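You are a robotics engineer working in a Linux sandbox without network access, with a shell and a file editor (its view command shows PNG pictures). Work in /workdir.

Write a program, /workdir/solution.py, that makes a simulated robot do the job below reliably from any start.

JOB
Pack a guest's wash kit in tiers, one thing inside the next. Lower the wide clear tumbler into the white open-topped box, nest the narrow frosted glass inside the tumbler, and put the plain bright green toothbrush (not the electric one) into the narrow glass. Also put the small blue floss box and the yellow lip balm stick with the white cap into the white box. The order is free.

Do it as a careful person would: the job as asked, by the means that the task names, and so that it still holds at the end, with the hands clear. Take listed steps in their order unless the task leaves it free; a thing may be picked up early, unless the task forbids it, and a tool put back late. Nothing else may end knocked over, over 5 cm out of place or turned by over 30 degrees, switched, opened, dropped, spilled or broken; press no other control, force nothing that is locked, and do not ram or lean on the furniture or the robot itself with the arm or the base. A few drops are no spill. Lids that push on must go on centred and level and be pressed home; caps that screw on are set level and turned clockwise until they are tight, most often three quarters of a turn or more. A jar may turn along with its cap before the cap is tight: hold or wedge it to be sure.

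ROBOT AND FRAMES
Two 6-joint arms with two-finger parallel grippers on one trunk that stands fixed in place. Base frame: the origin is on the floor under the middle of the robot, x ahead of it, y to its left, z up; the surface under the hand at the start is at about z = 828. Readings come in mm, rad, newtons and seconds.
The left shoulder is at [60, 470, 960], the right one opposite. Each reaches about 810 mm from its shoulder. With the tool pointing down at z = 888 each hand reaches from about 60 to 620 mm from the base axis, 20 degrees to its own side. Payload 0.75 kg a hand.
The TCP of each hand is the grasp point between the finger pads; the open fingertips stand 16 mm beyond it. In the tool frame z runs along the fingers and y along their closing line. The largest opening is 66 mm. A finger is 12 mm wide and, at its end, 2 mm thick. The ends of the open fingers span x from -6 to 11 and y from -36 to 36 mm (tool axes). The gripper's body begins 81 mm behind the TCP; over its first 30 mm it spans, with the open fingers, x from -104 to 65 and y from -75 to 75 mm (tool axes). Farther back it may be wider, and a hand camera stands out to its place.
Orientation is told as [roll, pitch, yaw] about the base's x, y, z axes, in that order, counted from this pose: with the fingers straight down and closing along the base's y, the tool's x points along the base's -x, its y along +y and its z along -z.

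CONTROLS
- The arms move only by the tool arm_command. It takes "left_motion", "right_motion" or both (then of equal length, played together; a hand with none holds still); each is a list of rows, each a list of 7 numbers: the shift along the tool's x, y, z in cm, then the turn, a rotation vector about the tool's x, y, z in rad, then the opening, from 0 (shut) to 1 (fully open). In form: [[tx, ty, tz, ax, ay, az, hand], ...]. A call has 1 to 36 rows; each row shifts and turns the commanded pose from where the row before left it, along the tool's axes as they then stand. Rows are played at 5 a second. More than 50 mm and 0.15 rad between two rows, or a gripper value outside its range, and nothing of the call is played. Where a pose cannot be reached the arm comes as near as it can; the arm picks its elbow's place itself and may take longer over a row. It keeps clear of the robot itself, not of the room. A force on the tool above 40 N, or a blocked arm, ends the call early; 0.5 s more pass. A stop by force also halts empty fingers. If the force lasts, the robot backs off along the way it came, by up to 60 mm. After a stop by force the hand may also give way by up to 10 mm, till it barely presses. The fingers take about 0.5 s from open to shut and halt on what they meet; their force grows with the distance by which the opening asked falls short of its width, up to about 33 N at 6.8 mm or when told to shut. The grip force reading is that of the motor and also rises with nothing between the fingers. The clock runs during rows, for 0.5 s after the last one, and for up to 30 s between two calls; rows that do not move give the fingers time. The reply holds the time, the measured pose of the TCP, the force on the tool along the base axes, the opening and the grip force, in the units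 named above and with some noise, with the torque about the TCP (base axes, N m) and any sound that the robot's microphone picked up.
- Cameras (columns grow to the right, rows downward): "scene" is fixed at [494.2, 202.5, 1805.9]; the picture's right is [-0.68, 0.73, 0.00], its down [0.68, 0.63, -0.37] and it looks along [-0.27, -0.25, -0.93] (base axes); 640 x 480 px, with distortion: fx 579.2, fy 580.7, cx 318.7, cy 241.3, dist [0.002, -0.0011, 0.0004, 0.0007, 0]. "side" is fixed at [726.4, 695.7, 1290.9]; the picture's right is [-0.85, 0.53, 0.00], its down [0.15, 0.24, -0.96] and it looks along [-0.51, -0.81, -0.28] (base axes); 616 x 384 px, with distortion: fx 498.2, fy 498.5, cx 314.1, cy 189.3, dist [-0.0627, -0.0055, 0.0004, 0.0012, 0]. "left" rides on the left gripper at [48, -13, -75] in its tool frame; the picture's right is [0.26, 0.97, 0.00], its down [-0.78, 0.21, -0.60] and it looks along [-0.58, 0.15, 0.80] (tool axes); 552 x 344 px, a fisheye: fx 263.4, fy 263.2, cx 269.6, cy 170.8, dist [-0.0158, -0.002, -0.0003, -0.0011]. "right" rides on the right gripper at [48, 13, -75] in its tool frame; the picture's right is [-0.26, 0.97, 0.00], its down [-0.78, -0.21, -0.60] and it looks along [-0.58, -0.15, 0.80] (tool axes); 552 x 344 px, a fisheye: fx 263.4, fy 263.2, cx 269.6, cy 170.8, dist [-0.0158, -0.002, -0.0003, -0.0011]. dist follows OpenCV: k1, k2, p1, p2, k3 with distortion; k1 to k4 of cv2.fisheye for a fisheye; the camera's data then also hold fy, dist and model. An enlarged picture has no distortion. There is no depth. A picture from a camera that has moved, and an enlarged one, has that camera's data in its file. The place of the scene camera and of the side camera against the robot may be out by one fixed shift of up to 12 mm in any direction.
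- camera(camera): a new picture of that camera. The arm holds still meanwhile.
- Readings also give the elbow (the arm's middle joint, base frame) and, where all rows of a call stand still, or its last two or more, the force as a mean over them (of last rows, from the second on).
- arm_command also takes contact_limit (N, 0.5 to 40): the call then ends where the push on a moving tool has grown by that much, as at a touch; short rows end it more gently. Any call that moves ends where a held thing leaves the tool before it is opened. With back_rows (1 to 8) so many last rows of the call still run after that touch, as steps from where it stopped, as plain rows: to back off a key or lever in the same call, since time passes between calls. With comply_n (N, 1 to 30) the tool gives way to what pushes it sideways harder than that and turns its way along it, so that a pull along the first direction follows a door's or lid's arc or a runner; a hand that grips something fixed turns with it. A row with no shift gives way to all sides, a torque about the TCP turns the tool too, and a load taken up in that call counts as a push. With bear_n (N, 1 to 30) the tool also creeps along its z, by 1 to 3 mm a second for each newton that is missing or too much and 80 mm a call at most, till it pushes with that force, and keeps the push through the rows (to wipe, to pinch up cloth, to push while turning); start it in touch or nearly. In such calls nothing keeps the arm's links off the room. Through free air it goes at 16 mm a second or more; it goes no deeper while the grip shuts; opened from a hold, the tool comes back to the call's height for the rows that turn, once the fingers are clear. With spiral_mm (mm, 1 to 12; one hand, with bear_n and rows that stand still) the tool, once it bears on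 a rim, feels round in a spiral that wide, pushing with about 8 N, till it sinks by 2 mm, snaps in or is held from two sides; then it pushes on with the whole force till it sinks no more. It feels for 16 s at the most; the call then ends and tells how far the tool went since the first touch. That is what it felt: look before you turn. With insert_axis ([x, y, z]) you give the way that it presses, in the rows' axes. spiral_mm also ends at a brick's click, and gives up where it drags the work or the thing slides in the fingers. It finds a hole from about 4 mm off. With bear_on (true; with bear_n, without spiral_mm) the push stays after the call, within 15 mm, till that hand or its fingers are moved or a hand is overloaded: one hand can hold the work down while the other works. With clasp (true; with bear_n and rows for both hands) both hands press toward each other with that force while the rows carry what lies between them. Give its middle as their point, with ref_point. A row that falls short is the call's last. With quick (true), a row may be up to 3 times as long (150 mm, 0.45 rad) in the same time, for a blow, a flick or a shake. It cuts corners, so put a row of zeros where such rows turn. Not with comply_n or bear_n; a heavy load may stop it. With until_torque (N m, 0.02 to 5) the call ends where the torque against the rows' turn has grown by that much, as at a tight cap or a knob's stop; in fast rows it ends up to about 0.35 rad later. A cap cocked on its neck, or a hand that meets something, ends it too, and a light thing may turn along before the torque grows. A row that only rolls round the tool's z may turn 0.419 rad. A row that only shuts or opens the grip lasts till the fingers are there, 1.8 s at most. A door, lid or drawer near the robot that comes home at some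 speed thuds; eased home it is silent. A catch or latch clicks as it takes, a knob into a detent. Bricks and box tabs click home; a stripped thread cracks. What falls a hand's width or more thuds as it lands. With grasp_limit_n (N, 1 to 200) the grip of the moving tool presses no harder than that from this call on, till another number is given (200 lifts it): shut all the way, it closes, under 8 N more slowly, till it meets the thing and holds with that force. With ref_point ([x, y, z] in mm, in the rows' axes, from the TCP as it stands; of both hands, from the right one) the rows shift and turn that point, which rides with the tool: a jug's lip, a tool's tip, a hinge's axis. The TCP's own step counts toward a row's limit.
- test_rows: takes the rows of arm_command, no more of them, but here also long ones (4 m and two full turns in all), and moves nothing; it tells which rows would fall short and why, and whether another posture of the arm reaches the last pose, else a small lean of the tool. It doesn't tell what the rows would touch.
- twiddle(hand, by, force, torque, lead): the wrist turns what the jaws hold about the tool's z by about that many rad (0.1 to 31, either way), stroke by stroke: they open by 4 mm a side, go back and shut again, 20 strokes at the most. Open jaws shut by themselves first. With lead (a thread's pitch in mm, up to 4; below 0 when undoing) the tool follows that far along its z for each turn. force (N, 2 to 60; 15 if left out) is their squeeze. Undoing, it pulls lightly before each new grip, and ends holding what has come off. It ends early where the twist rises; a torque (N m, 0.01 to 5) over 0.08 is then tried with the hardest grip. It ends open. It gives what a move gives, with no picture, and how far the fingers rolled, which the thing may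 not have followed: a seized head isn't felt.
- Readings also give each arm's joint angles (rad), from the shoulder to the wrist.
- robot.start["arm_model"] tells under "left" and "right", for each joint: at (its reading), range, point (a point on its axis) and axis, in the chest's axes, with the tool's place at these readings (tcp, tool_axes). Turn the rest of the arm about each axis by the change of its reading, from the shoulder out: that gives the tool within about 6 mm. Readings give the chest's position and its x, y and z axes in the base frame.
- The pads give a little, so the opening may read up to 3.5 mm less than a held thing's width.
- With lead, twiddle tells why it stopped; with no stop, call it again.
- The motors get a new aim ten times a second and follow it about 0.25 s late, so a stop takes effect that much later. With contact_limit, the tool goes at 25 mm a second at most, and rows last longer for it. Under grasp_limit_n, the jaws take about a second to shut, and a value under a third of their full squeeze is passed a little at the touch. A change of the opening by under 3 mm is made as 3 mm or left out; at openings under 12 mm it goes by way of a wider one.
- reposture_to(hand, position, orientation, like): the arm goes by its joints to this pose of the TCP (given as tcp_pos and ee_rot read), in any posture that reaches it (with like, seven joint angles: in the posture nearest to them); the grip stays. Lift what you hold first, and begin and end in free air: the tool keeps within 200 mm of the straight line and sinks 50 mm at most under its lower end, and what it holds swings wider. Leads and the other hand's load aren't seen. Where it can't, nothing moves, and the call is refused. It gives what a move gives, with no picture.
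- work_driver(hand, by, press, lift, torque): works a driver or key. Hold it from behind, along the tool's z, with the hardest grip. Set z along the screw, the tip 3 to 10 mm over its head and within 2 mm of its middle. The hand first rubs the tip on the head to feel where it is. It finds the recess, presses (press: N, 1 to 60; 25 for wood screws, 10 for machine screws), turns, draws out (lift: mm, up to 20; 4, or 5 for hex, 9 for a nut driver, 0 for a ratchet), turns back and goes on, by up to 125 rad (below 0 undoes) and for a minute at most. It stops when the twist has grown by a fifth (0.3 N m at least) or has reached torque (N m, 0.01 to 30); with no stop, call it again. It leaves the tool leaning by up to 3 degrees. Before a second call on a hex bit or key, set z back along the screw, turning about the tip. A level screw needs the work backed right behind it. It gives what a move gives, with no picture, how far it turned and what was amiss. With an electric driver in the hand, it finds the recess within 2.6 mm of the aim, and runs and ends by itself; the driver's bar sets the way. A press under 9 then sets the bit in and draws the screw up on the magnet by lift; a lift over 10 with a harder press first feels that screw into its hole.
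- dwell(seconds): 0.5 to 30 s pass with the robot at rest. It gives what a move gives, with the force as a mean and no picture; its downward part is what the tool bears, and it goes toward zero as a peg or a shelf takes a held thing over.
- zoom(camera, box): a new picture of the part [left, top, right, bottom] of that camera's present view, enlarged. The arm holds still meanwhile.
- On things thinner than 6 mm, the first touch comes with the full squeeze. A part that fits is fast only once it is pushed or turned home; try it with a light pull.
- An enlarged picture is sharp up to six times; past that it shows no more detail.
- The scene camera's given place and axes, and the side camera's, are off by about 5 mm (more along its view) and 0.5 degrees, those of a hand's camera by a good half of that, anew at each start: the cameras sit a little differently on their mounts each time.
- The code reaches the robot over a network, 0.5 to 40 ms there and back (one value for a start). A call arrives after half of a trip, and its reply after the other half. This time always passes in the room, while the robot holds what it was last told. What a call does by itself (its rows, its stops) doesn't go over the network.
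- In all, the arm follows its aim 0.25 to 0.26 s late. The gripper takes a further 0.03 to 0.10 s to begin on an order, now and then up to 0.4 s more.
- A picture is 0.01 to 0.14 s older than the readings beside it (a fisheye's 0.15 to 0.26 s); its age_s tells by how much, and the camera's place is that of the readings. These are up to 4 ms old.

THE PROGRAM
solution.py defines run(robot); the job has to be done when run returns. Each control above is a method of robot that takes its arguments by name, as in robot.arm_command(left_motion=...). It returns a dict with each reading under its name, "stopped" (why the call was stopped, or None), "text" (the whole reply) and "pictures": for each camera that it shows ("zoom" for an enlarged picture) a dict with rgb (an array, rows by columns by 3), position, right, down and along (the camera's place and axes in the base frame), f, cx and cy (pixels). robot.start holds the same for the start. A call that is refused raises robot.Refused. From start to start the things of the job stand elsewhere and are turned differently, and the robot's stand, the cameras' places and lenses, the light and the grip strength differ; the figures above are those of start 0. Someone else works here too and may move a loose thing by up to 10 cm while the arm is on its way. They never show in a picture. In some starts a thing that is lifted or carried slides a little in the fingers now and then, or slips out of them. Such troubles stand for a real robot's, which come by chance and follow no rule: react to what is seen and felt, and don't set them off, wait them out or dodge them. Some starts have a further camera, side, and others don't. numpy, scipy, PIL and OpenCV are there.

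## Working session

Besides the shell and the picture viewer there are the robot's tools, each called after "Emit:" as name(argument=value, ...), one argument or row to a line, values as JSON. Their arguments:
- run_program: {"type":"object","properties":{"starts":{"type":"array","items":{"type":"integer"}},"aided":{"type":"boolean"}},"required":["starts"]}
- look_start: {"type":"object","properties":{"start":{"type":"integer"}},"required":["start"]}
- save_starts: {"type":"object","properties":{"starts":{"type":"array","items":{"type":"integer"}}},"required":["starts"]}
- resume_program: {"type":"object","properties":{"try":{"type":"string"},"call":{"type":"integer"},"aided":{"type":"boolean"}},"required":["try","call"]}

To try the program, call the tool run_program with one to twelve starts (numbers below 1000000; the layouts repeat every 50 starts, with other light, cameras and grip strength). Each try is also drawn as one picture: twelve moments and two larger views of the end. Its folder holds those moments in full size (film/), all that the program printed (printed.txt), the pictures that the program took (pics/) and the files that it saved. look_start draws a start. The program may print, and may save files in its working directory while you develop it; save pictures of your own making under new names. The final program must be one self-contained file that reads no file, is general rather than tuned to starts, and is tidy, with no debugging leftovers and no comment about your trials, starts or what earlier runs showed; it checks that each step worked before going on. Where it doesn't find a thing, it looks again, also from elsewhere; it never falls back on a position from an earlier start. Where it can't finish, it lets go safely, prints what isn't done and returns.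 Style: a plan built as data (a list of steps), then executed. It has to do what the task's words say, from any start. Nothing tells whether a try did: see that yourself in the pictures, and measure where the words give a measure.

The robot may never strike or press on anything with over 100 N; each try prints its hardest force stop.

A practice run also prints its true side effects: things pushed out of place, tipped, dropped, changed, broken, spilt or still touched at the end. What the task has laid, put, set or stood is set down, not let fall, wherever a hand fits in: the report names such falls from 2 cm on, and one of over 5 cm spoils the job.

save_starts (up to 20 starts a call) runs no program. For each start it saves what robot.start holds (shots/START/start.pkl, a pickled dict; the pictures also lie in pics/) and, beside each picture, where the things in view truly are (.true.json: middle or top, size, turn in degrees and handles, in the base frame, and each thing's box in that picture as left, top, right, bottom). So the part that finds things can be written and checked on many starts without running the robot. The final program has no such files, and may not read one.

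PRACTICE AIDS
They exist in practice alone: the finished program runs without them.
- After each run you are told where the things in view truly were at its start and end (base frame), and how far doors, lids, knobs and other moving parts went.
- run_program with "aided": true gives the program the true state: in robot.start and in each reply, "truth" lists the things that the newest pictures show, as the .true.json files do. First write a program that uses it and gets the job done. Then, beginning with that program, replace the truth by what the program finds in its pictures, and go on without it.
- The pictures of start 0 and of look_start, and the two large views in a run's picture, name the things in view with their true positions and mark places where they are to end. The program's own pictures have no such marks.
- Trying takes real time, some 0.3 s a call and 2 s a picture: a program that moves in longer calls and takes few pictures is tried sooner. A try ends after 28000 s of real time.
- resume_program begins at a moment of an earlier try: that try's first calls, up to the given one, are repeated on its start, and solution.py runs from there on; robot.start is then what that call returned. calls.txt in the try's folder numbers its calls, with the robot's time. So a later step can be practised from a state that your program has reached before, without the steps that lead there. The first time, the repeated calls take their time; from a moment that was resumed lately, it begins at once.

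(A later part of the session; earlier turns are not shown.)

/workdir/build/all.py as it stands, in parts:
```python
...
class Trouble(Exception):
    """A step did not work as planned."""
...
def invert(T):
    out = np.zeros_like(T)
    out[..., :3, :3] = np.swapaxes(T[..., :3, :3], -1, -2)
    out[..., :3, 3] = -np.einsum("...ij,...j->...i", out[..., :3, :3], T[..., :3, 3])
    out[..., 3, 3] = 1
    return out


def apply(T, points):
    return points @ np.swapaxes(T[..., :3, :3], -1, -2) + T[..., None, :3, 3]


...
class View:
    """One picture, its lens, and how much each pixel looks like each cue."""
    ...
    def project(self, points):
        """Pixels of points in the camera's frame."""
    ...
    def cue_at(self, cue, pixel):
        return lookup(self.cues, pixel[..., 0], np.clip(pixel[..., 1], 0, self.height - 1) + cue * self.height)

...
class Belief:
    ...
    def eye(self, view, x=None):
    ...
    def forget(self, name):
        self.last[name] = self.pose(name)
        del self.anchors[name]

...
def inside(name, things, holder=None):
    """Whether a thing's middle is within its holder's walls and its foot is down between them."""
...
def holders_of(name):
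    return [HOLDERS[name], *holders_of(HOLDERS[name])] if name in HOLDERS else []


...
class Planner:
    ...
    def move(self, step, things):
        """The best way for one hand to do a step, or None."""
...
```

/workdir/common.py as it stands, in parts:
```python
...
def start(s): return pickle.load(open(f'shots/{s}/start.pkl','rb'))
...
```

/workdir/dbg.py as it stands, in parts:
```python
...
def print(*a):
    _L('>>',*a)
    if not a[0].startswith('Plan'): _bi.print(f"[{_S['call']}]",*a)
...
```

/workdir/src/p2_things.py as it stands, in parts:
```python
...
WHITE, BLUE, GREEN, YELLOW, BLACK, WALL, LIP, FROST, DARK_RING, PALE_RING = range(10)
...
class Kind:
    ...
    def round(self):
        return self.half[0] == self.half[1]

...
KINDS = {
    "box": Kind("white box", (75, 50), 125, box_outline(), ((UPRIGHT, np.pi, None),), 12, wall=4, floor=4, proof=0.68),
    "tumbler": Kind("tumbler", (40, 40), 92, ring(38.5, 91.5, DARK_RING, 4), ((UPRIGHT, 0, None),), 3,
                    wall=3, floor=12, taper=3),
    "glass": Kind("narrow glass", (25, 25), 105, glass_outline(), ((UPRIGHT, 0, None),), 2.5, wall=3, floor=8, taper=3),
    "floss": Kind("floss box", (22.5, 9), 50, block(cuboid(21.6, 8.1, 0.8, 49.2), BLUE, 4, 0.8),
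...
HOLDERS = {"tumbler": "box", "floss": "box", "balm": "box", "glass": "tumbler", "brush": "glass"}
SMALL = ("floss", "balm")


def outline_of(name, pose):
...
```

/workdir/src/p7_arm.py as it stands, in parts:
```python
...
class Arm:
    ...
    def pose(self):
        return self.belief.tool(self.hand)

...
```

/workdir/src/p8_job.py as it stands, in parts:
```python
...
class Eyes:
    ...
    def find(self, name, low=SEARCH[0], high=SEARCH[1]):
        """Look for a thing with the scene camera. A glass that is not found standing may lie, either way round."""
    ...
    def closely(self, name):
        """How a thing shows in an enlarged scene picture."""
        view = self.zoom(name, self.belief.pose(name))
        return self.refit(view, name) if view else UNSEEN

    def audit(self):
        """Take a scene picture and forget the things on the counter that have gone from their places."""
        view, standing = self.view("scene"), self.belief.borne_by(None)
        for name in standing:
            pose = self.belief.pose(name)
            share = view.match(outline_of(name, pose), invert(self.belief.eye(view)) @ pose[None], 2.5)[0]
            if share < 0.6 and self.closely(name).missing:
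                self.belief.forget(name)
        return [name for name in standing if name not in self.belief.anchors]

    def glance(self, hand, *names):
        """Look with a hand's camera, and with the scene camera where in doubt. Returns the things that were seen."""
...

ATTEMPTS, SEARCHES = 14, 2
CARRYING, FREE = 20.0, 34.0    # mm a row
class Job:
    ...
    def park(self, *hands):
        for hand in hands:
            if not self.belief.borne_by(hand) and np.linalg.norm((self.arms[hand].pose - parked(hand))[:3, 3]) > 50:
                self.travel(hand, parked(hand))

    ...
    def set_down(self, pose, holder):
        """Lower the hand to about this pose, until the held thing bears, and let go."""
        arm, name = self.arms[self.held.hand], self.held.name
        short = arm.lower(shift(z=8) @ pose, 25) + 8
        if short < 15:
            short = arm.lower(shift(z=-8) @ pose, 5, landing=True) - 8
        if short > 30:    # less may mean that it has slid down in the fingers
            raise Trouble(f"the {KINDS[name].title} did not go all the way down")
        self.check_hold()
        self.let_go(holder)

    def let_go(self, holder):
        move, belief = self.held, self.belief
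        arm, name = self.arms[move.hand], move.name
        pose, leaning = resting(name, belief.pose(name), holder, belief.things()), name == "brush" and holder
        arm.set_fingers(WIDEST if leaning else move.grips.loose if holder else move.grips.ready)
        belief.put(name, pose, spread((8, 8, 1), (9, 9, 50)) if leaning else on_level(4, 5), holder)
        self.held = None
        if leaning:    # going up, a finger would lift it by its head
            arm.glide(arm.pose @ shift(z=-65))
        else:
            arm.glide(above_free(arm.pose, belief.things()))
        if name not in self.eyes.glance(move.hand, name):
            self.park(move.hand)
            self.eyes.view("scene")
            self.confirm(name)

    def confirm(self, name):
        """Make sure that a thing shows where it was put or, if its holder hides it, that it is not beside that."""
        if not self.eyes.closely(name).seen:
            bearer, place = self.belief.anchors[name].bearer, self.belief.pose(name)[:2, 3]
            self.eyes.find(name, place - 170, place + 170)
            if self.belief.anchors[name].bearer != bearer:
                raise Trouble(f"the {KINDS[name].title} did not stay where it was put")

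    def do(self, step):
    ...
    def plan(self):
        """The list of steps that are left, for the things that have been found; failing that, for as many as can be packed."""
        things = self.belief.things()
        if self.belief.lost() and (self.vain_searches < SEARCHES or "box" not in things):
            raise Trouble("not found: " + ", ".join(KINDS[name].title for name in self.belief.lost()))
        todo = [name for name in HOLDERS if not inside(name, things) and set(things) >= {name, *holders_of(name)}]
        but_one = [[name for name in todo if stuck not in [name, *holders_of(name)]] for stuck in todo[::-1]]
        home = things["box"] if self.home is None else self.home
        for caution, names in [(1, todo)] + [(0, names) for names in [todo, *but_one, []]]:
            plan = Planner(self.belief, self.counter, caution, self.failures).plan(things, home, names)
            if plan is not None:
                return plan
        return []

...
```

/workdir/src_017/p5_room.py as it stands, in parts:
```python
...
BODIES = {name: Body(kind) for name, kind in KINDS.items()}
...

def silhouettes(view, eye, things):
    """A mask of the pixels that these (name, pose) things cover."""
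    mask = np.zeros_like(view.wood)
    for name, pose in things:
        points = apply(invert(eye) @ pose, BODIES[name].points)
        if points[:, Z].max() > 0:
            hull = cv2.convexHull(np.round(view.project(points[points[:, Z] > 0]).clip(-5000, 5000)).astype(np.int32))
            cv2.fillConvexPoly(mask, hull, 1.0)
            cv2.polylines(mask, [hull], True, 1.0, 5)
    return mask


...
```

Emit:
run_program(
  starts=[62,63,64,65,66,67,68,69],
  aided=true,
)

```text
start 62: the program ran to its end; ended at 948 s after 586 calls; force stops 0; side effects: none; picture: runs/021_start62/film.png
truly, at the start (base frame, mm): rinsing cup middle [356.0, -31.0, 874.0], turned -126.0 degrees; brush box middle [513.0, -63.0, 890.0], turned -61.0 degrees; toothbrush glass middle [561.0, -216.0, 881.0], turned 126.0 degrees; toothbrush middle [284.0, -120.0, 833.0], turned -90.0 degrees; floss box middle [285.0, 56.0, 853.0], turned 33.0 degrees; lip balm middle [330.0, -210.0, 856.0], turned -90.0 degrees; lip balm cap middle [330.0, -210.0, 881.0], turned -90.0 degrees; ultraviolet box lid middle [584.0, 370.0, 885.0], turned to -0.0 degrees (shut 0.0, open 100.0); battery tester test button middle [546.0, 566.0, 851.0], slid to -0.0 (shut 0.0, open 3.0); ultraviolet box start button middle [513.0, 290.0, 861.0], slid to -0.0 (shut 0.0, open 3.0); ultraviolet box middle [566.0, 370.0, 853.0], turned -90.0 degrees; rechargeable battery middle [530.0, 650.0, 853.0], turned -80.0 degrees; battery tester middle [580.0, 570.0, 848.0], turned -84.0 degrees; rechargeable battery middle [550.0, 685.0, 853.0], turned -80.0 degrees; soap dispenser pump middle [638.0, 170.0, 988.0], slid to -0.0 (shut 0.0, open 14.0)
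truly, at the end (base frame, mm): rinsing cup middle [493.0, -32.0, 878.0], turned 13.0 degrees; brush box middle [504.0, -53.0, 890.0], turned -61.0 degrees; toothbrush glass middle [495.0, -30.0, 897.0], turned 156.0 degrees; toothbrush middle [481.0, -29.0, 944.0], turned 101.0 degrees; floss box middle [549.0, -79.0, 857.0], turned -58.0 degrees; lip balm middle [532.0, -99.0, 860.0], turned -97.0 degrees; ultraviolet box lid middle [584.0, 370.0, 885.0], turned to -0.0 degrees (shut 0.0, open 100.0); ultraviolet box start button middle [513.0, 290.0, 861.0], slid to -0.0 (shut 0.0, open 3.0); rechargeable battery middle [530.0, 650.0, 853.0], turned -80.0 degrees; ultraviolet box middle [566.0, 370.0, 853.0], turned -90.0 degrees; battery tester middle [580.0, 570.0, 848.0], turned -84.0 degrees; basin tap lever middle [675.0, -675.0, 1027.0], turned to -0.0 degrees (shut 0.0, open 26.0); rechargeable battery middle [550.0, 685.0, 853.0], turned -80.0 degrees
truly, parts that move: ultraviolet box lid turns from 0 (shut) to 100 (open) degrees: -0 at the start, -0 to -0 on the way, -0 at the end; battery tester test button slides from 0 (shut) to 3 (open) mm: -0 at the start, -0 to -0 on the way, -0 at the end; ultraviolet box start button slides from 0 (shut) to 3 (open) mm: -0 at the start, -0 to -0 on the way, -0 at the end; soap dispenser pump slides from 0 (shut) to 14 (open) mm: -0 at the start, -0 to -0 on the way, -0 at the end; basin tap lever turns from 0 (shut) to 26 (open) degrees: -0 at the start, -0 to -0 on the way, -0 at the end; battery charger power switch turns from 0 (shut) to 12 (open) degrees: -0 at the start, -0 to -0 on the way, -0 at the end
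[223] Trouble: dropped
[405] Trouble: dropped
[429] Trouble: the right arm stopped in row 4 (right hand): the held thing left the tool; the commanded pose is now the measured one
[586] The wash kit is packed.

start 63: the program ran to its end; ended at 823 s after 540 calls; force stops 0; side effects: none; picture: runs/021_start63/film.png
truly, at the start (base frame, mm): rinsing cup middle [362.0, 247.0, 874.0], turned 10.0 degrees; brush box middle [567.0, -128.0, 890.0], turned 97.0 degrees; toothbrush glass middle [678.0, -170.0, 881.0], turned 154.0 degrees; toothbrush middle [384.0, -70.0, 833.0], turned -90.0 degrees; floss box middle [452.0, 86.0, 853.0], turned -33.0 degrees; lip balm middle [430.0, -160.0, 856.0], turned -90.0 degrees; lip balm cap middle [430.0, -160.0, 881.0], turned -90.0 degrees
truly, at the end (base frame, mm): rinsing cup middle [569.0, -106.0, 878.0], turned -37.0 degrees; brush box middle [569.0, -133.0, 890.0], turned 87.0 degrees; toothbrush glass middle [570.0, -105.0, 897.0], turned -90.0 degrees; toothbrush middle [572.0, -99.0, 946.0], turned 89.0 degrees; floss box middle [545.0, -177.0, 857.0], turned -89.0 degrees; lip balm middle [571.0, -155.0, 860.0], turned 126.0 degrees; ultraviolet box start button middle [613.0, 340.0, 861.0], slid to -0.0 (shut 0.0, open 3.0)
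truly, parts that move: ultraviolet box start button slides from 0 (shut) to 3 (open) mm: -0 at the start, -0 to -0 on the way, -0 at the end; soap dispenser pump slides from 0 (shut) to 14 (open) mm: -0 at the start, -0 to -0 on the way, -0 at the end; ultraviolet box lid turns from 0 (shut) to 100 (open) degrees: -0 at the start, -0 to -0 on the way, -0 at the end; top vanity drawer slides from 0 (shut) to 350 (open) mm: 0 at the start, 0 to 0 on the way, 0 at the end; middle vanity drawer slides from 0 (shut) to 350 (open) mm: 0 at the start, 0 to 0 on the way, 0 at the end; basin tap lever turns from 0 (shut) to 26 (open) degrees: -0 at the start, -0 to -0 on the way, -0 at the end
[181] Trouble: the toothbrush is not where it was
[201] Trouble: there is no room to put the floss box into the white box
[202] Trouble: there is no room to put the floss box into the white box
[285] Trouble: dropped
[540] The wash kit is packed.

start 64: the program ran to its end; ended at 767 s after 480 calls; force stops 0; side effects: green toothbrush is still touched; picture: runs/021_start64/film.png
truly, at the start (base frame, mm): rinsing cup middle [400.0, 255.0, 874.0], turned 44.0 degrees; brush box middle [355.0, 82.0, 890.0], turned -21.0 degrees; toothbrush glass middle [590.0, -97.0, 881.0], turned -47.0 degrees; toothbrush middle [284.0, -20.0, 833.0], turned -90.0 degrees; floss box middle [251.0, 316.0, 853.0], turned 170.0 degrees; lip balm middle [330.0, -110.0, 856.0], turned -90.0 degrees; lip balm cap middle [330.0, -110.0, 881.0], turned -90.0 degrees; cleaning sponge middle [550.0, 240.0, 843.0]; soap dispenser pump middle [638.0, 270.0, 988.0], slid to -0.0 (shut 0.0, open 14.0)
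truly, at the end (base frame, mm): rinsing cup middle [383.0, 77.0, 878.0], turned -126.0 degrees; brush box middle [358.0, 86.0, 890.0], turned -21.0 degrees; toothbrush glass middle [384.0, 74.0, 897.0], turned 1.0 degrees; toothbrush middle [137.0, 19.0, 842.0], turned 16.0 degrees; floss box middle [311.0, 83.0, 857.0], turned -21.0 degrees; lip balm middle [332.0, 98.0, 860.0], turned -68.0 degrees; ultraviolet box start button middle [513.0, 390.0, 861.0], slid to -0.0 (shut 0.0, open 3.0); ultraviolet box lid middle [584.0, 470.0, 885.0], turned to -0.0 degrees (shut 0.0, open 100.0); ultraviolet box middle [566.0, 470.0, 853.0], turned -90.0 degrees; basin tap lever middle [675.0, -575.0, 1027.0], turned to -0.0 degrees (shut 0.0, open 26.0); soap dispenser pump middle [638.0, 270.0, 988.0], slid to -0.0 (shut 0.0, open 14.0); battery tester middle [580.0, 670.0, 848.0], turned -84.0 degrees
truly, parts that move: soap dispenser pump slides from 0 (shut) to 14 (open) mm: -0 at the start, -0 to -0 on the way, -0 at the end; ultraviolet box start button slides from 0 (shut) to 3 (open) mm: -0 at the start, -0 to -0 on the way, -0 at the end; ultraviolet box lid turns from 0 (shut) to 100 (open) degrees: -0 at the start, -0 to -0 on the way, -0 at the end; basin tap lever turns from 0 (shut) to 26 (open) degrees: -0 at the start, -0 to -0 on the way, -0 at the end; battery tester test button slides from 0 (shut) to 3 (open) mm: -0 at the start, -0 to -0 on the way, -0 at the end; battery charger power switch turns from 0 (shut) to 12 (open) degrees: -0 at the start, -0 to -0 on the way, -0 at the end
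[36] Trouble: the tumbler is not where it was
[105] Trouble: dropped
[290] Trouble: the right arm stopped in row 8 (right hand): the held thing left the tool; the commanded pose is now the measured one
[462] Trouble: dropped
[480] The wash kit is packed.

start 65: the program ran to its end; ended at 1202 s after 832 calls; force stops 0; side effects: brush box was pushed out of place; picture: runs/021_start65/film.png
truly, at the start (base frame, mm): rinsing cup middle [304.0, 92.0, 874.0], turned 94.0 degrees; brush box middle [561.0, 38.0, 890.0], turned 4.0 degrees; toothbrush glass middle [434.0, -218.0, 881.0], turned -50.0 degrees; toothbrush middle [334.0, -70.0, 833.0], turned -90.0 degrees; floss box middle [314.0, 238.0, 853.0], turned -39.0 degrees; lip balm middle [380.0, -160.0, 856.0], turned -90.0 degrees; lip balm cap middle [380.0, -160.0, 881.0], turned -90.0 degrees; cleaning sponge middle [600.0, 190.0, 843.0]
truly, at the end (base frame, mm): rinsing cup middle [458.0, 234.0, 878.0], turned 13.0 degrees; brush box middle [467.0, 255.0, 890.0], turned 51.0 degrees; toothbrush glass middle [397.0, 337.0, 881.0], turned 13.0 degrees; toothbrush middle [334.0, -70.0, 833.0], turned -90.0 degrees; floss box middle [509.0, 275.0, 857.0], turned -129.0 degrees; lip balm middle [454.0, 237.0, 862.0], turned 52.0 degrees; ultraviolet box start button middle [563.0, 340.0, 861.0], slid to -0.0 (shut 0.0, open 3.0); lip balm cap middle [473.0, 223.0, 872.0], turned 52.0 degrees; ultraviolet box lid middle [634.0, 420.0, 885.0], turned to -0.0 degrees (shut 0.0, open 100.0); ultraviolet box middle [616.0, 420.0, 853.0], turned -90.0 degrees
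truly, parts that move: ultraviolet box start button slides from 0 (shut) to 3 (open) mm: -0 at the start, -0 to -0 on the way, -0 at the end; ultraviolet box lid turns from 0 (shut) to 100 (open) degrees: -0 at the start, -0 to -0 on the way, -0 at the end; battery tester test button slides from 0 (shut) to 3 (open) mm: -0 at the start, -0 to -0 on the way, -0 at the end; soap dispenser pump slides from 0 (shut) to 14 (open) mm: -0 at the start, -0 to -0 on the way, -0 at the end; battery charger power switch turns from 0 (shut) to 12 (open) degrees: -0 at the start, -0 to -0 on the way, -0 at the end
[225] Trouble: dropped
[306] Trouble: the narrow glass did not go all the way down
[331] Trouble: the narrow glass did not go all the way down
[393] Trouble: the narrow glass did not go all the way down
[417] Trouble: the narrow glass did not go all the way down
[484] Trouble: the narrow glass did not go all the way down
[505] Trouble: the narrow glass did not go all the way down
[567] Trouble: the narrow glass did not go all the way down
[587] Trouble: the narrow glass did not go all the way down
[648] Trouble: the narrow glass did not go all the way down
[669] Trouble: the narrow glass did not go all the way down
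[730] Trouble: the narrow glass did not go all the way down
[752] Trouble: the narrow glass did not go all the way down
[811] Trouble: the narrow glass did not go all the way down
[832] Not done: put the narrow glass into the tumbler; put the toothbrush into the narrow glass; put the white box back

start 66: the program ran to its end; ended at 820 s after 534 calls; force stops 0; side effects: none; picture: runs/021_start66/film.png
truly, at the start (base frame, mm): rinsing cup middle [490.0, 180.0, 874.0], turned -75.0 degrees; brush box middle [537.0, -50.0, 890.0], turned 157.0 degrees; toothbrush glass middle [474.0, -239.0, 881.0], turned -150.0 degrees; toothbrush middle [334.0, -120.0, 833.0], turned -90.0 degrees; floss box middle [288.0, 20.0, 853.0], turned 173.0 degrees; lip balm middle [380.0, -210.0, 856.0], turned -90.0 degrees; lip balm cap middle [380.0, -210.0, 881.0], turned -90.0 degrees; cleaning sponge middle [600.0, 140.0, 843.0]; soap dispenser pump middle [688.0, 170.0, 988.0], slid to -0.0 (shut 0.0, open 14.0)
truly, at the end (base frame, mm): rinsing cup middle [552.0, -143.0, 878.0], turned -172.0 degrees; brush box middle [526.0, -132.0, 890.0], turned 156.0 degrees; toothbrush glass middle [552.0, -142.0, 897.0], turned 81.0 degrees; toothbrush middle [551.0, -141.0, 946.0], turned 172.0 degrees; floss box middle [483.0, -132.0, 857.0], turned -23.0 degrees; lip balm middle [499.0, -119.0, 860.0], turned -136.0 degrees; ultraviolet box start button middle [563.0, 290.0, 861.0], slid to -0.0 (shut 0.0, open 3.0); ultraviolet box lid middle [634.0, 370.0, 885.0], turned to -0.0 degrees (shut 0.0, open 100.0); ultraviolet box middle [616.0, 370.0, 853.0], turned -90.0 degrees
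truly, parts that move: soap dispenser pump slides from 0 (shut) to 14 (open) mm: -0 at the start, -0 to -0 on the way, -0 at the end; battery tester test button slides from 0 (shut) to 3 (open) mm: -0 at the start, -0 to -0 on the way, -0 at the end; ultraviolet box start button slides from 0 (shut) to 3 (open) mm: -0 at the start, -0 to -0 on the way, -0 at the end; ultraviolet box lid turns from 0 (shut) to 100 (open) degrees: -0 at the start, -0 to -0 on the way, -0 at the end; battery charger power switch turns from 0 (shut) to 12 (open) degrees: -0 at the start, -0 to -0 on the way, -0 at the end; basin tap lever turns from 0 (shut) to 26 (open) degrees: -0 at the start, -0 to -0 on the way, -0 at the end; middle vanity drawer slides from 0 (shut) to 350 (open) mm: 0 at the start, 0 to 0 on the way, 0 at the end; electric toothbrush power button slides from 0 (shut) to 3 (open) mm: -0 at the start, -0 to -0 on the way, -0 at the end
[70] Trouble: the white box is not where it was
[335] Trouble: dropped
[364] Trouble: dropped
[534] The wash kit is packed.

start 67: the program ran to its end; ended at 961 s after 595 calls; force stops 0; side effects: none; picture: runs/021_start67/film.png
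truly, at the start (base frame, mm): rinsing cup middle [412.0, 152.0, 874.0], turned -158.0 degrees; brush box middle [494.0, -11.0, 890.0], turned 177.0 degrees; toothbrush glass middle [414.0, -204.0, 881.0], turned -43.0 degrees; toothbrush middle [284.0, -20.0, 833.0], turned -90.0 degrees; floss box middle [318.0, 72.0, 853.0], turned -35.0 degrees; lip balm middle [330.0, -110.0, 856.0], turned -90.0 degrees; lip balm cap middle [330.0, -110.0, 881.0], turned -90.0 degrees; cleaning sponge middle [550.0, 240.0, 843.0]; soap dispenser pump middle [638.0, 270.0, 988.0], slid to -0.0 (shut 0.0, open 14.0)
truly, at the end (base frame, mm): rinsing cup middle [520.0, -10.0, 878.0], turned -116.0 degrees; brush box middle [494.0, -10.0, 890.0], turned 178.0 degrees; toothbrush glass middle [520.0, -10.0, 897.0], turned -180.0 degrees; toothbrush middle [515.0, -8.0, 946.0], turned 164.0 degrees; floss box middle [452.0, 9.0, 857.0], turned 178.0 degrees; lip balm middle [444.0, -11.0, 860.0], turned -25.0 degrees; ultraviolet box start button middle [513.0, 390.0, 861.0], slid to -0.0 (shut 0.0, open 3.0); ultraviolet box lid middle [584.0, 470.0, 885.0], turned to -0.0 degrees (shut 0.0, open 100.0); ultraviolet box middle [566.0, 470.0, 853.0], turned -90.0 degrees; basin tap lever middle [675.0, -575.0, 1027.0], turned to -0.0 degrees (shut 0.0, open 26.0); soap dispenser pump middle [638.0, 270.0, 988.0], slid to -0.0 (shut 0.0, open 14.0)
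truly, parts that move: soap dispenser pump slides from 0 (shut) to 14 (open) mm: -0 at the start, -0 to -0 on the way, -0 at the end; ultraviolet box start button slides from 0 (shut) to 3 (open) mm: -0 at the start, -0 to -0 on the way, -0 at the end; ultraviolet box lid turns from 0 (shut) to 100 (open) degrees: -0 at the start, -0 to -0 on the way, -0 at the end; basin tap lever turns from 0 (shut) to 26 (open) degrees: -0 at the start, -0 to -0 on the way, -0 at the end; battery tester test button slides from 0 (shut) to 3 (open) mm: -0 at the start, -0 to -0 on the way, -0 at the end; battery charger power switch turns from 0 (shut) to 12 (open) degrees: -0 at the start, -0 to -0 on the way, -0 at the end
[159] Trouble: dropped
[327] Trouble: dropped
[595] The wash kit is packed.

start 68: the program ran to its end; ended at 735 s after 512 calls; force stops 0; side effects: none; picture: runs/021_start68/film.png
truly, at the start (base frame, mm): rinsing cup middle [357.0, 233.0, 874.0], turned 23.0 degrees; brush box middle [598.0, 45.0, 890.0], turned 80.0 degrees; toothbrush glass middle [533.0, -160.0, 881.0], turned 116.0 degrees; toothbrush middle [334.0, -70.0, 833.0], turned -90.0 degrees; floss box middle [335.0, 89.0, 853.0], turned 13.0 degrees; lip balm middle [380.0, -160.0, 856.0], turned -90.0 degrees; lip balm cap middle [380.0, -160.0, 881.0], turned -90.0 degrees
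truly, at the end (base frame, mm): rinsing cup middle [581.0, 24.0, 878.0], turned 132.0 degrees; brush box middle [583.0, 53.0, 890.0], turned 81.0 degrees; toothbrush glass middle [578.0, 22.0, 897.0], turned -180.0 degrees; toothbrush middle [571.0, 4.0, 945.0], turned -114.0 degrees; floss box middle [610.0, 91.0, 857.0], turned 81.0 degrees; lip balm middle [589.0, 101.0, 860.0], turned 22.0 degrees; ultraviolet box start button middle [563.0, 340.0, 861.0], slid to -0.0 (shut 0.0, open 3.0); ultraviolet box lid middle [634.0, 420.0, 885.0], turned to -0.0 degrees (shut 0.0, open 100.0); ultraviolet box middle [616.0, 420.0, 853.0], turned -90.0 degrees; battery tester test button middle [596.0, 616.0, 851.0], slid to -0.0 (shut 0.0, open 3.0)
truly, parts that move: ultraviolet box start button slides from 0 (shut) to 3 (open) mm: -0 at the start, -0 to -0 on the way, -0 at the end; ultraviolet box lid turns from 0 (shut) to 100 (open) degrees: -0 at the start, -0 to -0 on the way, -0 at the end; battery tester test button slides from 0 (shut) to 3 (open) mm: -0 at the start, -0 to -0 on the way, -0 at the end; soap dispenser pump slides from 0 (shut) to 14 (open) mm: -0 at the start, -0 to -0 on the way, -0 at the end; battery charger power switch turns from 0 (shut) to 12 (open) degrees: -0 at the start, -0 to -0 on the way, -0 at the end; top vanity drawer slides from 0 (shut) to 350 (open) mm: 0 at the start, 0 to 0 on the way, 0 at the end; middle vanity drawer slides from 0 (shut) to 350 (open) mm: 0 at the start, 0 to 0 on the way, 0 at the end
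[155] Trouble: dropped
[450] Trouble: dropped
[512] The wash kit is packed.

start 69: the program ran to its end; ended at 841 s after 534 calls; force stops 0; side effects: none; picture: runs/021_start69/film.png
truly, at the start (base frame, mm): rinsing cup middle [425.0, 75.0, 874.0], turned -179.0 degrees; brush box middle [576.0, -20.0, 890.0], turned 1.0 degrees; toothbrush glass middle [483.0, -341.0, 881.0], turned 11.0 degrees; toothbrush middle [334.0, -120.0, 833.0], turned -90.0 degrees; floss box middle [326.0, 49.0, 853.0], turned 164.0 degrees; lip balm middle [380.0, -210.0, 856.0], turned -90.0 degrees; lip balm cap middle [380.0, -210.0, 881.0], turned -90.0 degrees; ultraviolet box lid middle [634.0, 370.0, 885.0], turned to -0.0 degrees (shut 0.0, open 100.0); battery tester test button middle [596.0, 566.0, 851.0], slid to -0.0 (shut 0.0, open 3.0); ultraviolet box start button middle [563.0, 290.0, 861.0], slid to -0.0 (shut 0.0, open 3.0); ultraviolet box middle [616.0, 370.0, 853.0], turned -90.0 degrees; rechargeable battery middle [580.0, 650.0, 853.0], turned -80.0 degrees; battery tester middle [630.0, 570.0, 848.0], turned -84.0 degrees; soap dispenser pump middle [688.0, 170.0, 988.0], slid to -0.0 (shut 0.0, open 14.0)
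truly, at the end (base frame, mm): rinsing cup middle [592.0, -28.0, 878.0], turned 175.0 degrees; brush box middle [564.0, -28.0, 890.0], turned -6.0 degrees; toothbrush glass middle [594.0, -29.0, 897.0], turned -26.0 degrees; toothbrush middle [592.0, -25.0, 946.0], turned 145.0 degrees; floss box middle [525.0, -1.0, 857.0], turned 175.0 degrees; lip balm middle [517.0, -23.0, 860.0], turned 108.0 degrees; ultraviolet box start button middle [563.0, 290.0, 861.0], slid to -0.0 (shut 0.0, open 3.0); ultraviolet box lid middle [634.0, 370.0, 885.0], turned to -0.0 degrees (shut 0.0, open 100.0); ultraviolet box middle [616.0, 370.0, 853.0], turned -90.0 degrees
truly, parts that move: ultraviolet box lid turns from 0 (shut) to 100 (open) degrees: -0 at the start, -0 to -0 on the way, -0 at the end; battery tester test button slides from 0 (shut) to 3 (open) mm: -0 at the start, -0 to -0 on the way, -0 at the end; ultraviolet box start button slides from 0 (shut) to 3 (open) mm: -0 at the start, -0 to -0 on the way, -0 at the end; soap dispenser pump slides from 0 (shut) to 14 (open) mm: -0 at the start, -0 to -0 on the way, -0 at the end; middle vanity drawer slides from 0 (shut) to 350 (open) mm: 0 at the start, 0 to 0 on the way, 0 at the end; basin tap lever turns from 0 (shut) to 26 (open) degrees: -0 at the start, -0 to -0 on the way, -0 at the end; top vanity drawer slides from 0 (shut) to 350 (open) mm: 0 at the start, 0 to 0 on the way, 0 at the end
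[115] Trouble: the tumbler is not where it was
[238] Trouble: dropped
[396] Trouble: dropped
[534] The wash kit is packed.
```

```bash
cd /workdir && grep -h INJECT runs/021_*/log.txt; echo; awk -F'[][ ]' '$2>=455' runs/021_start64/log.txt | cut -c1-190; echo; awk -F'[][ ]' '$2>=215 && $2<=310' runs/021_start65/log.txt | cut -c1-190 | grep -v "settle\|fingers"; echo;  awk -F'[][ ]' '$2>=172 && $2<=225' runs/021_start63/log.txt | cut -c1-190 | grep -v "settle\|fingers"
```

```text
[221 362s] >> INJECT balm high [373.   65.6 927.2]
[403 653s] >> INJECT glass high [ 538.4 -183.2  974.1]
[283 462s] >> INJECT balm high [ 422.6 -158.6  922.8]
[103 198s] >> INJECT floss low [288.9 246.4 850.6]
[460 749s] >> INJECT brush high [363.1  77.4 985.5]
[223 327s] >> INJECT balm high [478.3 219.9 994.9]
[333 514s] >> INJECT balm low [ 334.2 -299.6  974.8]
[362 555s] >> INJECT glass high [ 474.6 -299.1  980.6]
[157 252s] >> INJECT floss high [383.2 149.2 998.5]
[325 553s] >> INJECT balm high [ 432.2  217.  1001.1]
[153 245s] >> INJECT floss low [381.6 169.2 846.8]
[448 643s] >> INJECT brush high [422.9 -57.1 906.1]
[236 387s] >> INJECT floss high [ 412.8 -154.6  993.2]
[394 660s] >> INJECT balm low [ 438.6 -230.4  990.5]

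[455 734s]   settle [ 0.1 -0.2  0.6] 0.4
[456 736s]   fingers 0 -> 9.1
[458 738s]   fit l bru:0.4/1.00 jump 1.4  held [281.4 -19.4 861.9] tilt 90.3 true [282.0, -20.0, 862.0] 90
[458 738s] PLACE put the toothbrush into the narrow glass
[458 738s]   low until [227.6 -16.6 872.9] of [ 387.3   80.4 1120.8]
[460 749s] >> INJECT brush high [363.1  77.4 985.5]
[461 750s] TEXT heard: thud
[461 750s]   fingers 18.1 -> 17.9
[462 752s]   fingers 0 -> 0.0
[462 752s] >> Trouble: dropped
[462 752s] LETGO brush [361.4  77.8 982.7]
[463 753s]   fingers 66.0 -> 65.7
[465 756s]   fit l  jump 0.0 
[466 756s]   fit s  jump 0.0 
[466 756s]   fit l  jump 0.0 
[470 765s]   fit s bru:1.0/0.00! jump 0.0 
[470 765s]   fit s bru:1.0/0.00! jump 0.0 
[472 765s] >> Plan: 
[474 765s]   fit s box:1.0/0.93 jump 0.1 
[475 765s]   fit s tum:1.0/0.90 jump 0.3 
[476 765s]   fit s gla:1.0/0.70 jump 0.5 
[477 765s]   fit s flo:1.0/0.20? jump 0.0 
[477 765s]   fit s flo:1.0/0.57 jump 9.1 
[479 765s]   fit s bal:1.0/0.67 jump 0.7 
[480 765s]   fit s bru:1.0/0.00! jump 0.0 
[480 765s]   fit s bru:1.0/0.00! jump 0.0 
[480 765s] >> The wash kit is packed.
[480 765s] END real 2569 cpu 111

[215 310s]   lower [-0.7 -0.3 -1.3] F [-8.2, 10.5, 0.4]
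[219 315s]   fit l bal:1.0/0.87 bru:0.9/0.82 jump 1.3  held [399.5  22.6 879.9] tilt 0.2 true [396.0, 21.0, 875.0] 0
[219 315s] PLACE put the lip balm into the white box
[221 318s]   low until [438.1  80.5 916. ] of [ 498.3  307.2 1044.8]
[223 327s] >> INJECT balm high [478.3 219.9 994.9]
[225 330s] >> Trouble: dropped
[225 330s] LETGO balm [477.2 221.5 996.1]
[228 333s]   fit l box:0.4/0.75 tum:0.3/0.88 flo:0.6/0.83 jump 0.9 
[229 333s]   fit s bal:0.6/0.31? jump 0.0 
[229 333s]   fit s bal:0.6/0.24? jump 0.0 
[229 333s]   fit l  jump 0.0 
[232 338s]   fit s bal:0.6/0.21? jump 0.0 
[232 338s]   fit s bal:0.6/0.21? jump 0.0 
[235 338s] >> Plan: move the narrow glass to where it is easier to take; put the narrow glass into the tumbler; put the white box back; put the toothbrush into the narrow glass
[235 338s] PICK glass right lean 30 cost 2.3 from [ 438.2 -217.2  828. ] to [400.  20. 828.]
[239 362s]   fit r gla:0.8/0.97 jump 0.5 
[241 364s]   fit r gla:1.0/0.84 jump 0.4 
[243 366s]   fit r gla:1.0/0.88 jump 0.2 
[245 368s]   lower [-0.1  0.8  0.7] F [2.9, 3.6, 6.2]
[249 372s]   fit r gla:1.0/0.53? jump 0.0  held [ 438.9 -218.4  896.3] tilt 0.4 true [433.0, -220.0, 897.0] 0
[250 372s]   fit s gla:0.4/0.76? jump 0.0  held [ 438.9 -218.4  896.3] tilt 0.4 true [434.0, -220.0, 898.0] 0
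[250 372s]   fit s gla:0.4/0.72? jump 0.0  held [ 438.9 -218.4  896.3] tilt 0.4 true [434.0, -220.0, 898.0] 0
[250 372s]   fit r gla:1.0/0.57 jump 2.0  held [ 437.7 -218.7  897.8] tilt 1.0 true [434.0, -220.0, 898.0] 0
[250 372s] PLACE move the narrow glass to where it is easier to take
[252 380s]   fit r box:0.5/0.72 gla:1.0/0.66 jump 0.2  held [418.5 -40.5 922.2] tilt 3.3 true [414.0, -42.0, 921.0] 4
[255 383s]   fit s bru:0.7/0.63 jump 0.1 
[256 383s]   fit r box:0.4/0.90 gla:1.0/0.84 jump 0.2  held [400.8  20.5 904. ] tilt 0.5 true [397.0, 19.0, 903.0] 1
[259 386s]   fit r box:0.4/0.89 gla:1.0/0.86 jump 0.4  held [400.9  19.9 896. ] tilt 0.2 true [397.0, 19.0, 895.0] 0
[262 390s]   lower [-1.  -0.8 -1.1] F [2.9, 4.3, 5.7]
[265 394s]   lower [0.8 1.4 9.2] F [-5.0, -8.1, 3.8]
[265 394s] LETGO glass [402.   22.4 829.2]
[268 397s]   fit r box:0.4/0.84 gla:1.0/0.93 jump 1.6 
[268 397s] PICK glass left lean 20 cost 4.5 from [400.8  21.7 828. ] to [448.6 244.7 844. ]
[274 413s]   fit l gla:0.9/1.00 bru:0.4/1.00 jump 0.3 
[276 415s]   fit l gla:1.0/0.98 bru:0.7/0.91 jump 0.3 
[278 417s]   fit l gla:1.0/1.00 bru:0.8/0.87 jump 0.5 
[280 420s]   lower [0.1 0.1 2.3] F [2.8, -3.2, 5.8]
[284 424s]   fit l gla:1.0/0.93 bru:0.9/0.79 jump 1.4  held [399.5  21.7 893.3] tilt 1.3 true [395.0, 20.0, 893.0] 2
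[284 424s] PLACE put the narrow glass into the tumbler
[286 427s]   low until [434.7  93.1 938.9] of [ 449.   244.4 1073.9]
[288 431s]   fit l box:0.5/0.82 gla:1.0/0.66 bru:1.0/0.55? jump 0.4  held [ 450.6  185.1 1032.2] tilt 0.3 true [445.0, 183.0, 1032.0] 1
[289 431s]   fit s box:0.6/0.83 jump 0.1 
[292 434s]   fit l box:0.4/0.81 tum:0.6/0.85 gla:1.0/0.75 flo:0.9/0.61 bal:1.0/0.02? bru:1.0/0.73 jump 1.8  held [ 444.5  244.7 1025.9] tilt 1.9 true [441.0, 242.0, 1026.0] 1
[293 434s]   fit s box:0.8/0.93 jump 0.0 
[295 435s]   fit l box:0.4/0.86 tum:0.6/0.88 gla:1.0/0.66 flo:0.7/0.68 bal:0.9/0.02? bru:1.0/0.58 jump 1.9  held [ 449.6  244.3 1022.1] tilt 1.3 true [445.0, 242.0, 1022.0] 1
[296 435s]   fit s box:0.8/0.91 jump 0.0 
[301 442s]   lower [-0.8 -1.3  2. ] F [1.1, -0.4, 6.0]
[306 449s]   lower [ 2.5 -3.4 31.8] F [5.3, -3.4, 23.4]
[306 449s] >> Trouble: the narrow glass did not go all the way down
[308 452s] PLACE put the narrow glass into the tumbler
[310 454s]   low until [ 450.2  245.4 1064.8] of [ 449.5  244.4 1073.8]

[172 282s]   fit l gla:1.0/0.52? flo:1.0/0.79 bru:0.8/0.56 jump 0.4  held [339.5 -19.5 872.3] tilt 0.4 true [346.0, -22.0, 871.0] 1
[174 285s]   lower [ 0.4  0.3 -0.7] F [0.6, -0.9, 5.7]
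[177 288s]   lower [-0.9 -0.3  8.9] F [1.8, -5.7, 9.4]
[177 288s] LETGO floss [339.2 -20.6 828.9]
[180 291s]   fit l box:0.3/0.52? gla:1.0/0.45? flo:1.0/1.00 bru:0.8/0.00! jump 0.8 
[181 291s]   fit s bru:0.7/0.00! jump 0.0 
[181 291s]   fit s bru:0.7/0.00! jump 0.0 
[181 291s] >> Trouble: the toothbrush is not where it was
[187 302s]   fit s bru:1.0/0.80 jump 1.5 
[187 302s] >> Plan: put the floss box into the white box; put the lip balm into the white box; put the narrow glass into the tumbler; put the white box back; put the toothbrush into the narr
[187 302s] PICK floss right lean 0 cost 7.7 from [339.7 -20.8 828. ] to [ 391.1 -221.4  841. ]
[191 322s]   fit r box:0.6/0.57 tum:0.4/0.43? gla:1.0/0.32? flo:1.0/0.96 bal:1.0/0.66 bru:1.0/0.80 jump 0.8 
[193 324s]   fit r box:0.5/0.84 flo:1.0/0.78 bal:1.0/0.56 bru:0.7/0.90 jump 0.5 
[195 325s]   fit r box:0.4/0.82 flo:1.0/0.83 bal:1.0/0.52? bru:0.7/0.90 jump 0.3 
[197 328s]   lower [ 1.  -0.7 -0.3] F [0.5, -0.4, 4.9]
[201 334s]   fit r flo:1.0/0.75 bal:0.4/0.00? bru:0.6/0.83 jump 0.9  held [338.6 -21.  875.6] tilt 2.3 true [345.0, -22.0, 876.0] 1
[201 334s] PLACE put the floss box into the white box
[201 334s] >> Trouble: there is no room to put the floss box into the white box
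[202 334s] PLACE put the floss box into the white box
[202 334s] >> Trouble: there is no room to put the floss box into the white box
[203 334s] PLACE set the floss box aside
[206 339s]   fit r box:0.4/0.64 flo:1.0/0.76 bal:0.8/0.61 bru:0.7/0.65 jump 1.2  held [381.3 -39.8 875.2] tilt 1.0 true [386.0, -40.0, 877.0] 2
[209 342s]   fit r box:0.4/0.61 flo:1.0/0.81 bal:0.7/0.75 bru:0.7/0.68 jump 0.8  held [379.  -40.  872.1] tilt 0.6 true [384.0, -41.0, 874.0] 3
[211 344s]   lower [ 0.2  0.1 -0.6] F [3.6, 3.1, 6.1]
[215 349s]   lower [1.2 1.2 6.2] F [3.0, 3.9, 10.9]
[215 349s] LETGO floss [381.7 -38.1 826.2]
[218 352s]   fit r box:0.3/0.77 flo:1.0/0.98 bal:0.7/0.71 bru:0.6/0.59 jump 2.2 
[221 360s] >> Plan: put the floss box into the white box; put the lip balm into the white box; put the narrow glass into the tumbler; put the white box back; put the toothbrush into the narr
[221 360s] PICK floss right lean 0 cost 8.1 from [379.6 -38.  828. ] to [ 391.5 -221.6  841. ]
```

```bash
cd /workdir && cat > sub.py <<'E'
def sub(p,*pairs):
    s=open(p).read()
    for a,b in pairs:
        assert s.count(a)==1,(p,a,s.count(a))
        s=s.replace(a,b)
    open(p,'w').write(s)
E
python3 - <<'E'
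from sub import sub
sub('src/p2_things.py',('''SMALL = ("floss", "balm")
''','''SMALL = ("floss", "balm")
COLOURS = {"floss": BLUE, "balm": YELLOW, "brush": GREEN}
'''))
sub('src/p8_job.py',('''    def audit(self):''','''    def tinted(self, name, camera):
        """Whether a thing's colour shows in the mouth of what holds it."""
        holder = self.belief.anchors[name].bearer
        if name not in COLOURS or holder not in KINDS:
            return False
        view, points = self.view(camera), BODIES[holder].points
        mouth = points[points[:, Z] == KINDS[holder].height] * [0.9, 0.9, 1]
        pixels = view.project(apply(invert(self.belief.eye(view)) @ self.belief.pose(holder), mouth))
        mask = cv2.fillConvexPoly(np.zeros_like(view.wood), hull_of(pixels), 1.0)
        return (view.cue_at(COLOURS[name], np.argwhere(mask)[:, ::-1]) > 0.5).sum() > 12

    def audit(self):'''),
('''    def let_go(self, holder):
        move, belief''','''    def let_go(self, holder, fallen=False):
        move, belief'''),
('''        if name not in self.eyes.glance(move.hand, name):
            self.park(move.hand)
            self.eyes.view("scene")
            self.confirm(name)

    def confirm(self, name):
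        """Make sure that a thing shows where it was put or, if its holder hides it, that it is not beside that."""
        if not self.eyes.closely(name).seen:
            bearer, place = self.belief.anchors[name].bearer, self.belief.pose(name)[:2, 3]
            self.eyes.find(name, place - 170, place + 170)
            if self.belief.anchors[name].bearer != bearer:
                raise Trouble(f"the {KINDS[name].title} did not stay where it was put")
''','''        if name not in self.eyes.glance(move.hand, name) and not self.eyes.tinted(name, move.hand):
            self.park(move.hand)
            self.eyes.view("scene")
            self.confirm(name, fallen)

    def confirm(self, name, fallen=False):
        """Make sure that a thing shows where it was put or, if its holder hides it, that it is not beside that.

        The brush stands out of its holder, so it has to show; and so has a thing that was not felt to land.
        """
        sighting = self.eyes.closely(name)
        if sighting.seen:
            return
        bearer, place = self.belief.anchors[name].bearer, self.belief.pose(name)[:2, 3]
        self.eyes.find(name, place - 170, place + 170)
        if self.belief.anchors[name].bearer != bearer:
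            raise Trouble(f"the {KINDS[name].title} did not stay where it was put")
        if (fallen or name == "brush") and (sighting.missing or name in COLOURS) and not self.eyes.tinted(name, "scene"):
            self.belief.forget(name)
            raise Trouble(f"the {KINDS[name].title} does not show where it should be")
'''),
('''                self.let_go(holder)
            else:
                self.held = None''','''                self.let_go(holder, fallen=True)
            else:
                self.held = None'''),
('''        todo = [name for name in HOLDERS if not inside(name, things) and set(things) >= {name, *holders_of(name)}]
''','''        failed = [name for name, *_ in self.failures]
        usable = {name for name in things if failed.count(name) < FAILURES or inside(name, things) or name == "box"}
        todo = [name for name in HOLDERS if not inside(name, things) and usable >= {name, *holders_of(name)}]
'''),
('ATTEMPTS, SEARCHES = 14, 2','ATTEMPTS, FAILURES, SEARCHES = 16, 4, 2    # the most: plans made, failed moves of one thing, vain searches'))
sub('src/p5_room.py',('''def silhouettes(view''','''def hull_of(pixels):
    return cv2.convexHull(np.round(pixels.clip(-5000, 5000)).astype(np.int32))


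def silhouettes(view'''),
('''            hull = cv2.convexHull(np.round(view.project(points[points[:, Z] > 0]).clip(-5000, 5000)).astype(np.int32))''','''            hull = hull_of(view.project(points[points[:, Z] > 0]))'''))
E
cat > t29.py <<'E'
from dev import *
from common import *
v=View('scene',start(0)['pictures']['scene'])
m=cv2.fillConvexPoly(np.zeros_like(v.wood),hull_of(np.array([[-100.,-100],[-50,-100],[-70,-30]])),1.0)
print((v.cue_at(GREEN,np.argwhere(m)[:,::-1])>0.5).sum())
m=np.ones_like(v.wood); print([(v.cue_at(c,np.argwhere(m)[:,::-1])>0.5).sum() for c in (BLUE,GREEN,YELLOW)])
E
python3 t29.py; for s in 62 66 67 68 69; do awk '/INJECT/{p=14} p>0&&/>>|PICK|LETGO/{print FILENAME": "$0; p-=3}' runs/021_start$s/log.txt | cut -c6-200; done
```

```text
0
[np.int64(406), np.int64(775), np.int64(282)]
021_start62/log.txt: [221 362s] >> INJECT balm high [373.   65.6 927.2]
021_start62/log.txt: [223 366s] >> Trouble: dropped
021_start62/log.txt: [227 373s] >> Plan: move the lip balm to where it is easier to take; move the lip balm to where it is easier to take; put the lip balm into the white box; put the white box b
021_start62/log.txt: [227 373s] PICK balm left lean 120 cost 8.0 from [393.   58.5 836.7] to [501.1  13.  836.7]
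021_start62/log.txt: [259 441s] LETGO balm [502.7  11.7 838.5]
021_start62/log.txt: [403 653s] >> INJECT glass high [ 538.4 -183.2  974.1]
021_start62/log.txt: [405 657s] >> Trouble: dropped
021_start62/log.txt: [412 664s] >> Plan: move the narrow glass to where it is easier to take; put the narrow glass into the tumbler; put the toothbrush into the narrow glass
021_start62/log.txt: [412 664s] PICK glass right lean 50 cost 6.4 from [ 519.6 -217.1  850. ] to [ 520. -220.  828.]
021_start62/log.txt: [429 711s] >> Trouble: the right arm stopped in row 4 (right hand): the held thing left the tool; the commanded pose is now the measured one
021_start66/log.txt: [333 514s] >> INJECT balm low [ 334.2 -299.6  974.8]
021_start66/log.txt: [335 517s] >> Trouble: dropped
021_start66/log.txt: [335 517s] LETGO balm [ 335.2 -300.9  974.9]
021_start66/log.txt: [341 524s] >> Plan: put the narrow glass into the tumbler; put the white box back; put the toothbrush into the narrow glass
021_start66/log.txt: [341 524s] PICK glass right lean 10 cost 4.1 from [ 542.2 -318.8  828. ] to [ 391.9 -294.4  844. ]
021_start66/log.txt: [362 555s] >> INJECT glass high [ 474.6 -299.1  980.6]
021_start66/log.txt: [364 558s] >> Trouble: dropped
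021_start66/log.txt: [371 564s] >> Plan: move the narrow glass to where it is easier to take; put the narrow glass into the tumbler; put the white box back; put the toothbrush into the narrow gla
021_start66/log.txt: [371 564s] PICK glass right lean 50 cost 7.6 from [ 463.3 -284.6  850. ] to [ 500. -260.  828.]
021_start66/log.txt: [404 653s] LETGO glass [ 500.8 -260.2  828.2]
021_start67/log.txt: [157 252s] >> INJECT floss high [383.2 149.2 998.5]
021_start67/log.txt: [159 255s] >> Trouble: dropped
021_start67/log.txt: [163 262s] >> Plan: move the floss box to where it is easier to take; move the floss box to where it is easier to take; put the floss box into the white box; move the lip bal
021_start67/log.txt: [163 262s] PICK floss left lean 90 cost 4.2 from [429.4  56.5 837. ] to [498.5  96.8 837. ]
021_start67/log.txt: [192 334s] LETGO floss [499.1  95.  836.4]
021_start67/log.txt: [325 553s] >> INJECT balm high [ 432.2  217.  1001.1]
021_start67/log.txt: [327 556s] >> Trouble: dropped
021_start67/log.txt: [331 562s] >> Plan: bring the white box within reach; move the lip balm to where it is easier to take; put the lip balm into the white box; put the narrow glass into the tumb
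021_start67/log.txt: [331 562s] PICK box left lean 0 cost 3.1 from [420.8 300.1 828. ] to [280. 100. 828.]
021_start67/log.txt: [359 622s] LETGO box [282.2 111.2 815.8]
021_start68/log.txt: [153 245s] >> INJECT floss low [381.6 169.2 846.8]
021_start68/log.txt: [155 249s] >> Trouble: dropped
021_start68/log.txt: [163 261s] >> Plan: put the floss box into the white box; move the lip balm to where it is easier to take; put the lip balm into the white box; move the narrow glass to where
021_start68/log.txt: [163 261s] PICK floss left lean 0 cost 6.8 from [383.6 170.2 828. ] to [412.4 375.9 841. ]
021_start68/log.txt: [211 336s] LETGO floss [414.  375.  835.1]
021_start68/log.txt: [448 643s] >> INJECT brush high [422.9 -57.1 906.1]
021_start68/log.txt: [450 646s] >> Trouble: dropped
021_start68/log.txt: [457 657s] >> Plan: put the toothbrush into the narrow glass
021_start68/log.txt: [457 657s] PICK brush right lean 70 cost 8.0 from [420.4 -75.9 833. ] to [577.9  27.3 852. ]
021_start68/log.txt: [499 720s] LETGO brush [579.2  28.9 856.6]
021_start69/log.txt: [236 387s] >> INJECT floss high [ 412.8 -154.6  993.2]
021_start69/log.txt: [238 390s] >> Trouble: dropped
021_start69/log.txt: [243 396s] >> Plan: move the floss box to where it is easier to take; move the floss box to where it is easier to take; put the floss box into the white box; put the lip balm
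021_start69/log.txt: [243 396s] PICK floss right lean 40 cost 4.9 from [485.  -67.1 837. ] to [444.1  46.7 837. ]
021_start69/log.txt: [278 463s] LETGO floss [445.4  47.3 838.6]
021_start69/log.txt: [394 660s] >> INJECT balm low [ 438.6 -230.4  990.5]
021_start69/log.txt: [396 664s] >> Trouble: dropped
021_start69/log.txt: [396 664s] LETGO balm [ 438.1 -230.8  991. ]
021_start69/log.txt: [402 671s] >> Plan: put the narrow glass into the tumbler; put the white box back; put the toothbrush into the narrow glass
021_start69/log.txt: [402 671s] PICK glass right lean 20 cost 4.6 from [ 487.7 -343.3  828. ] to [ 510.1 -245.1  844. ]
```

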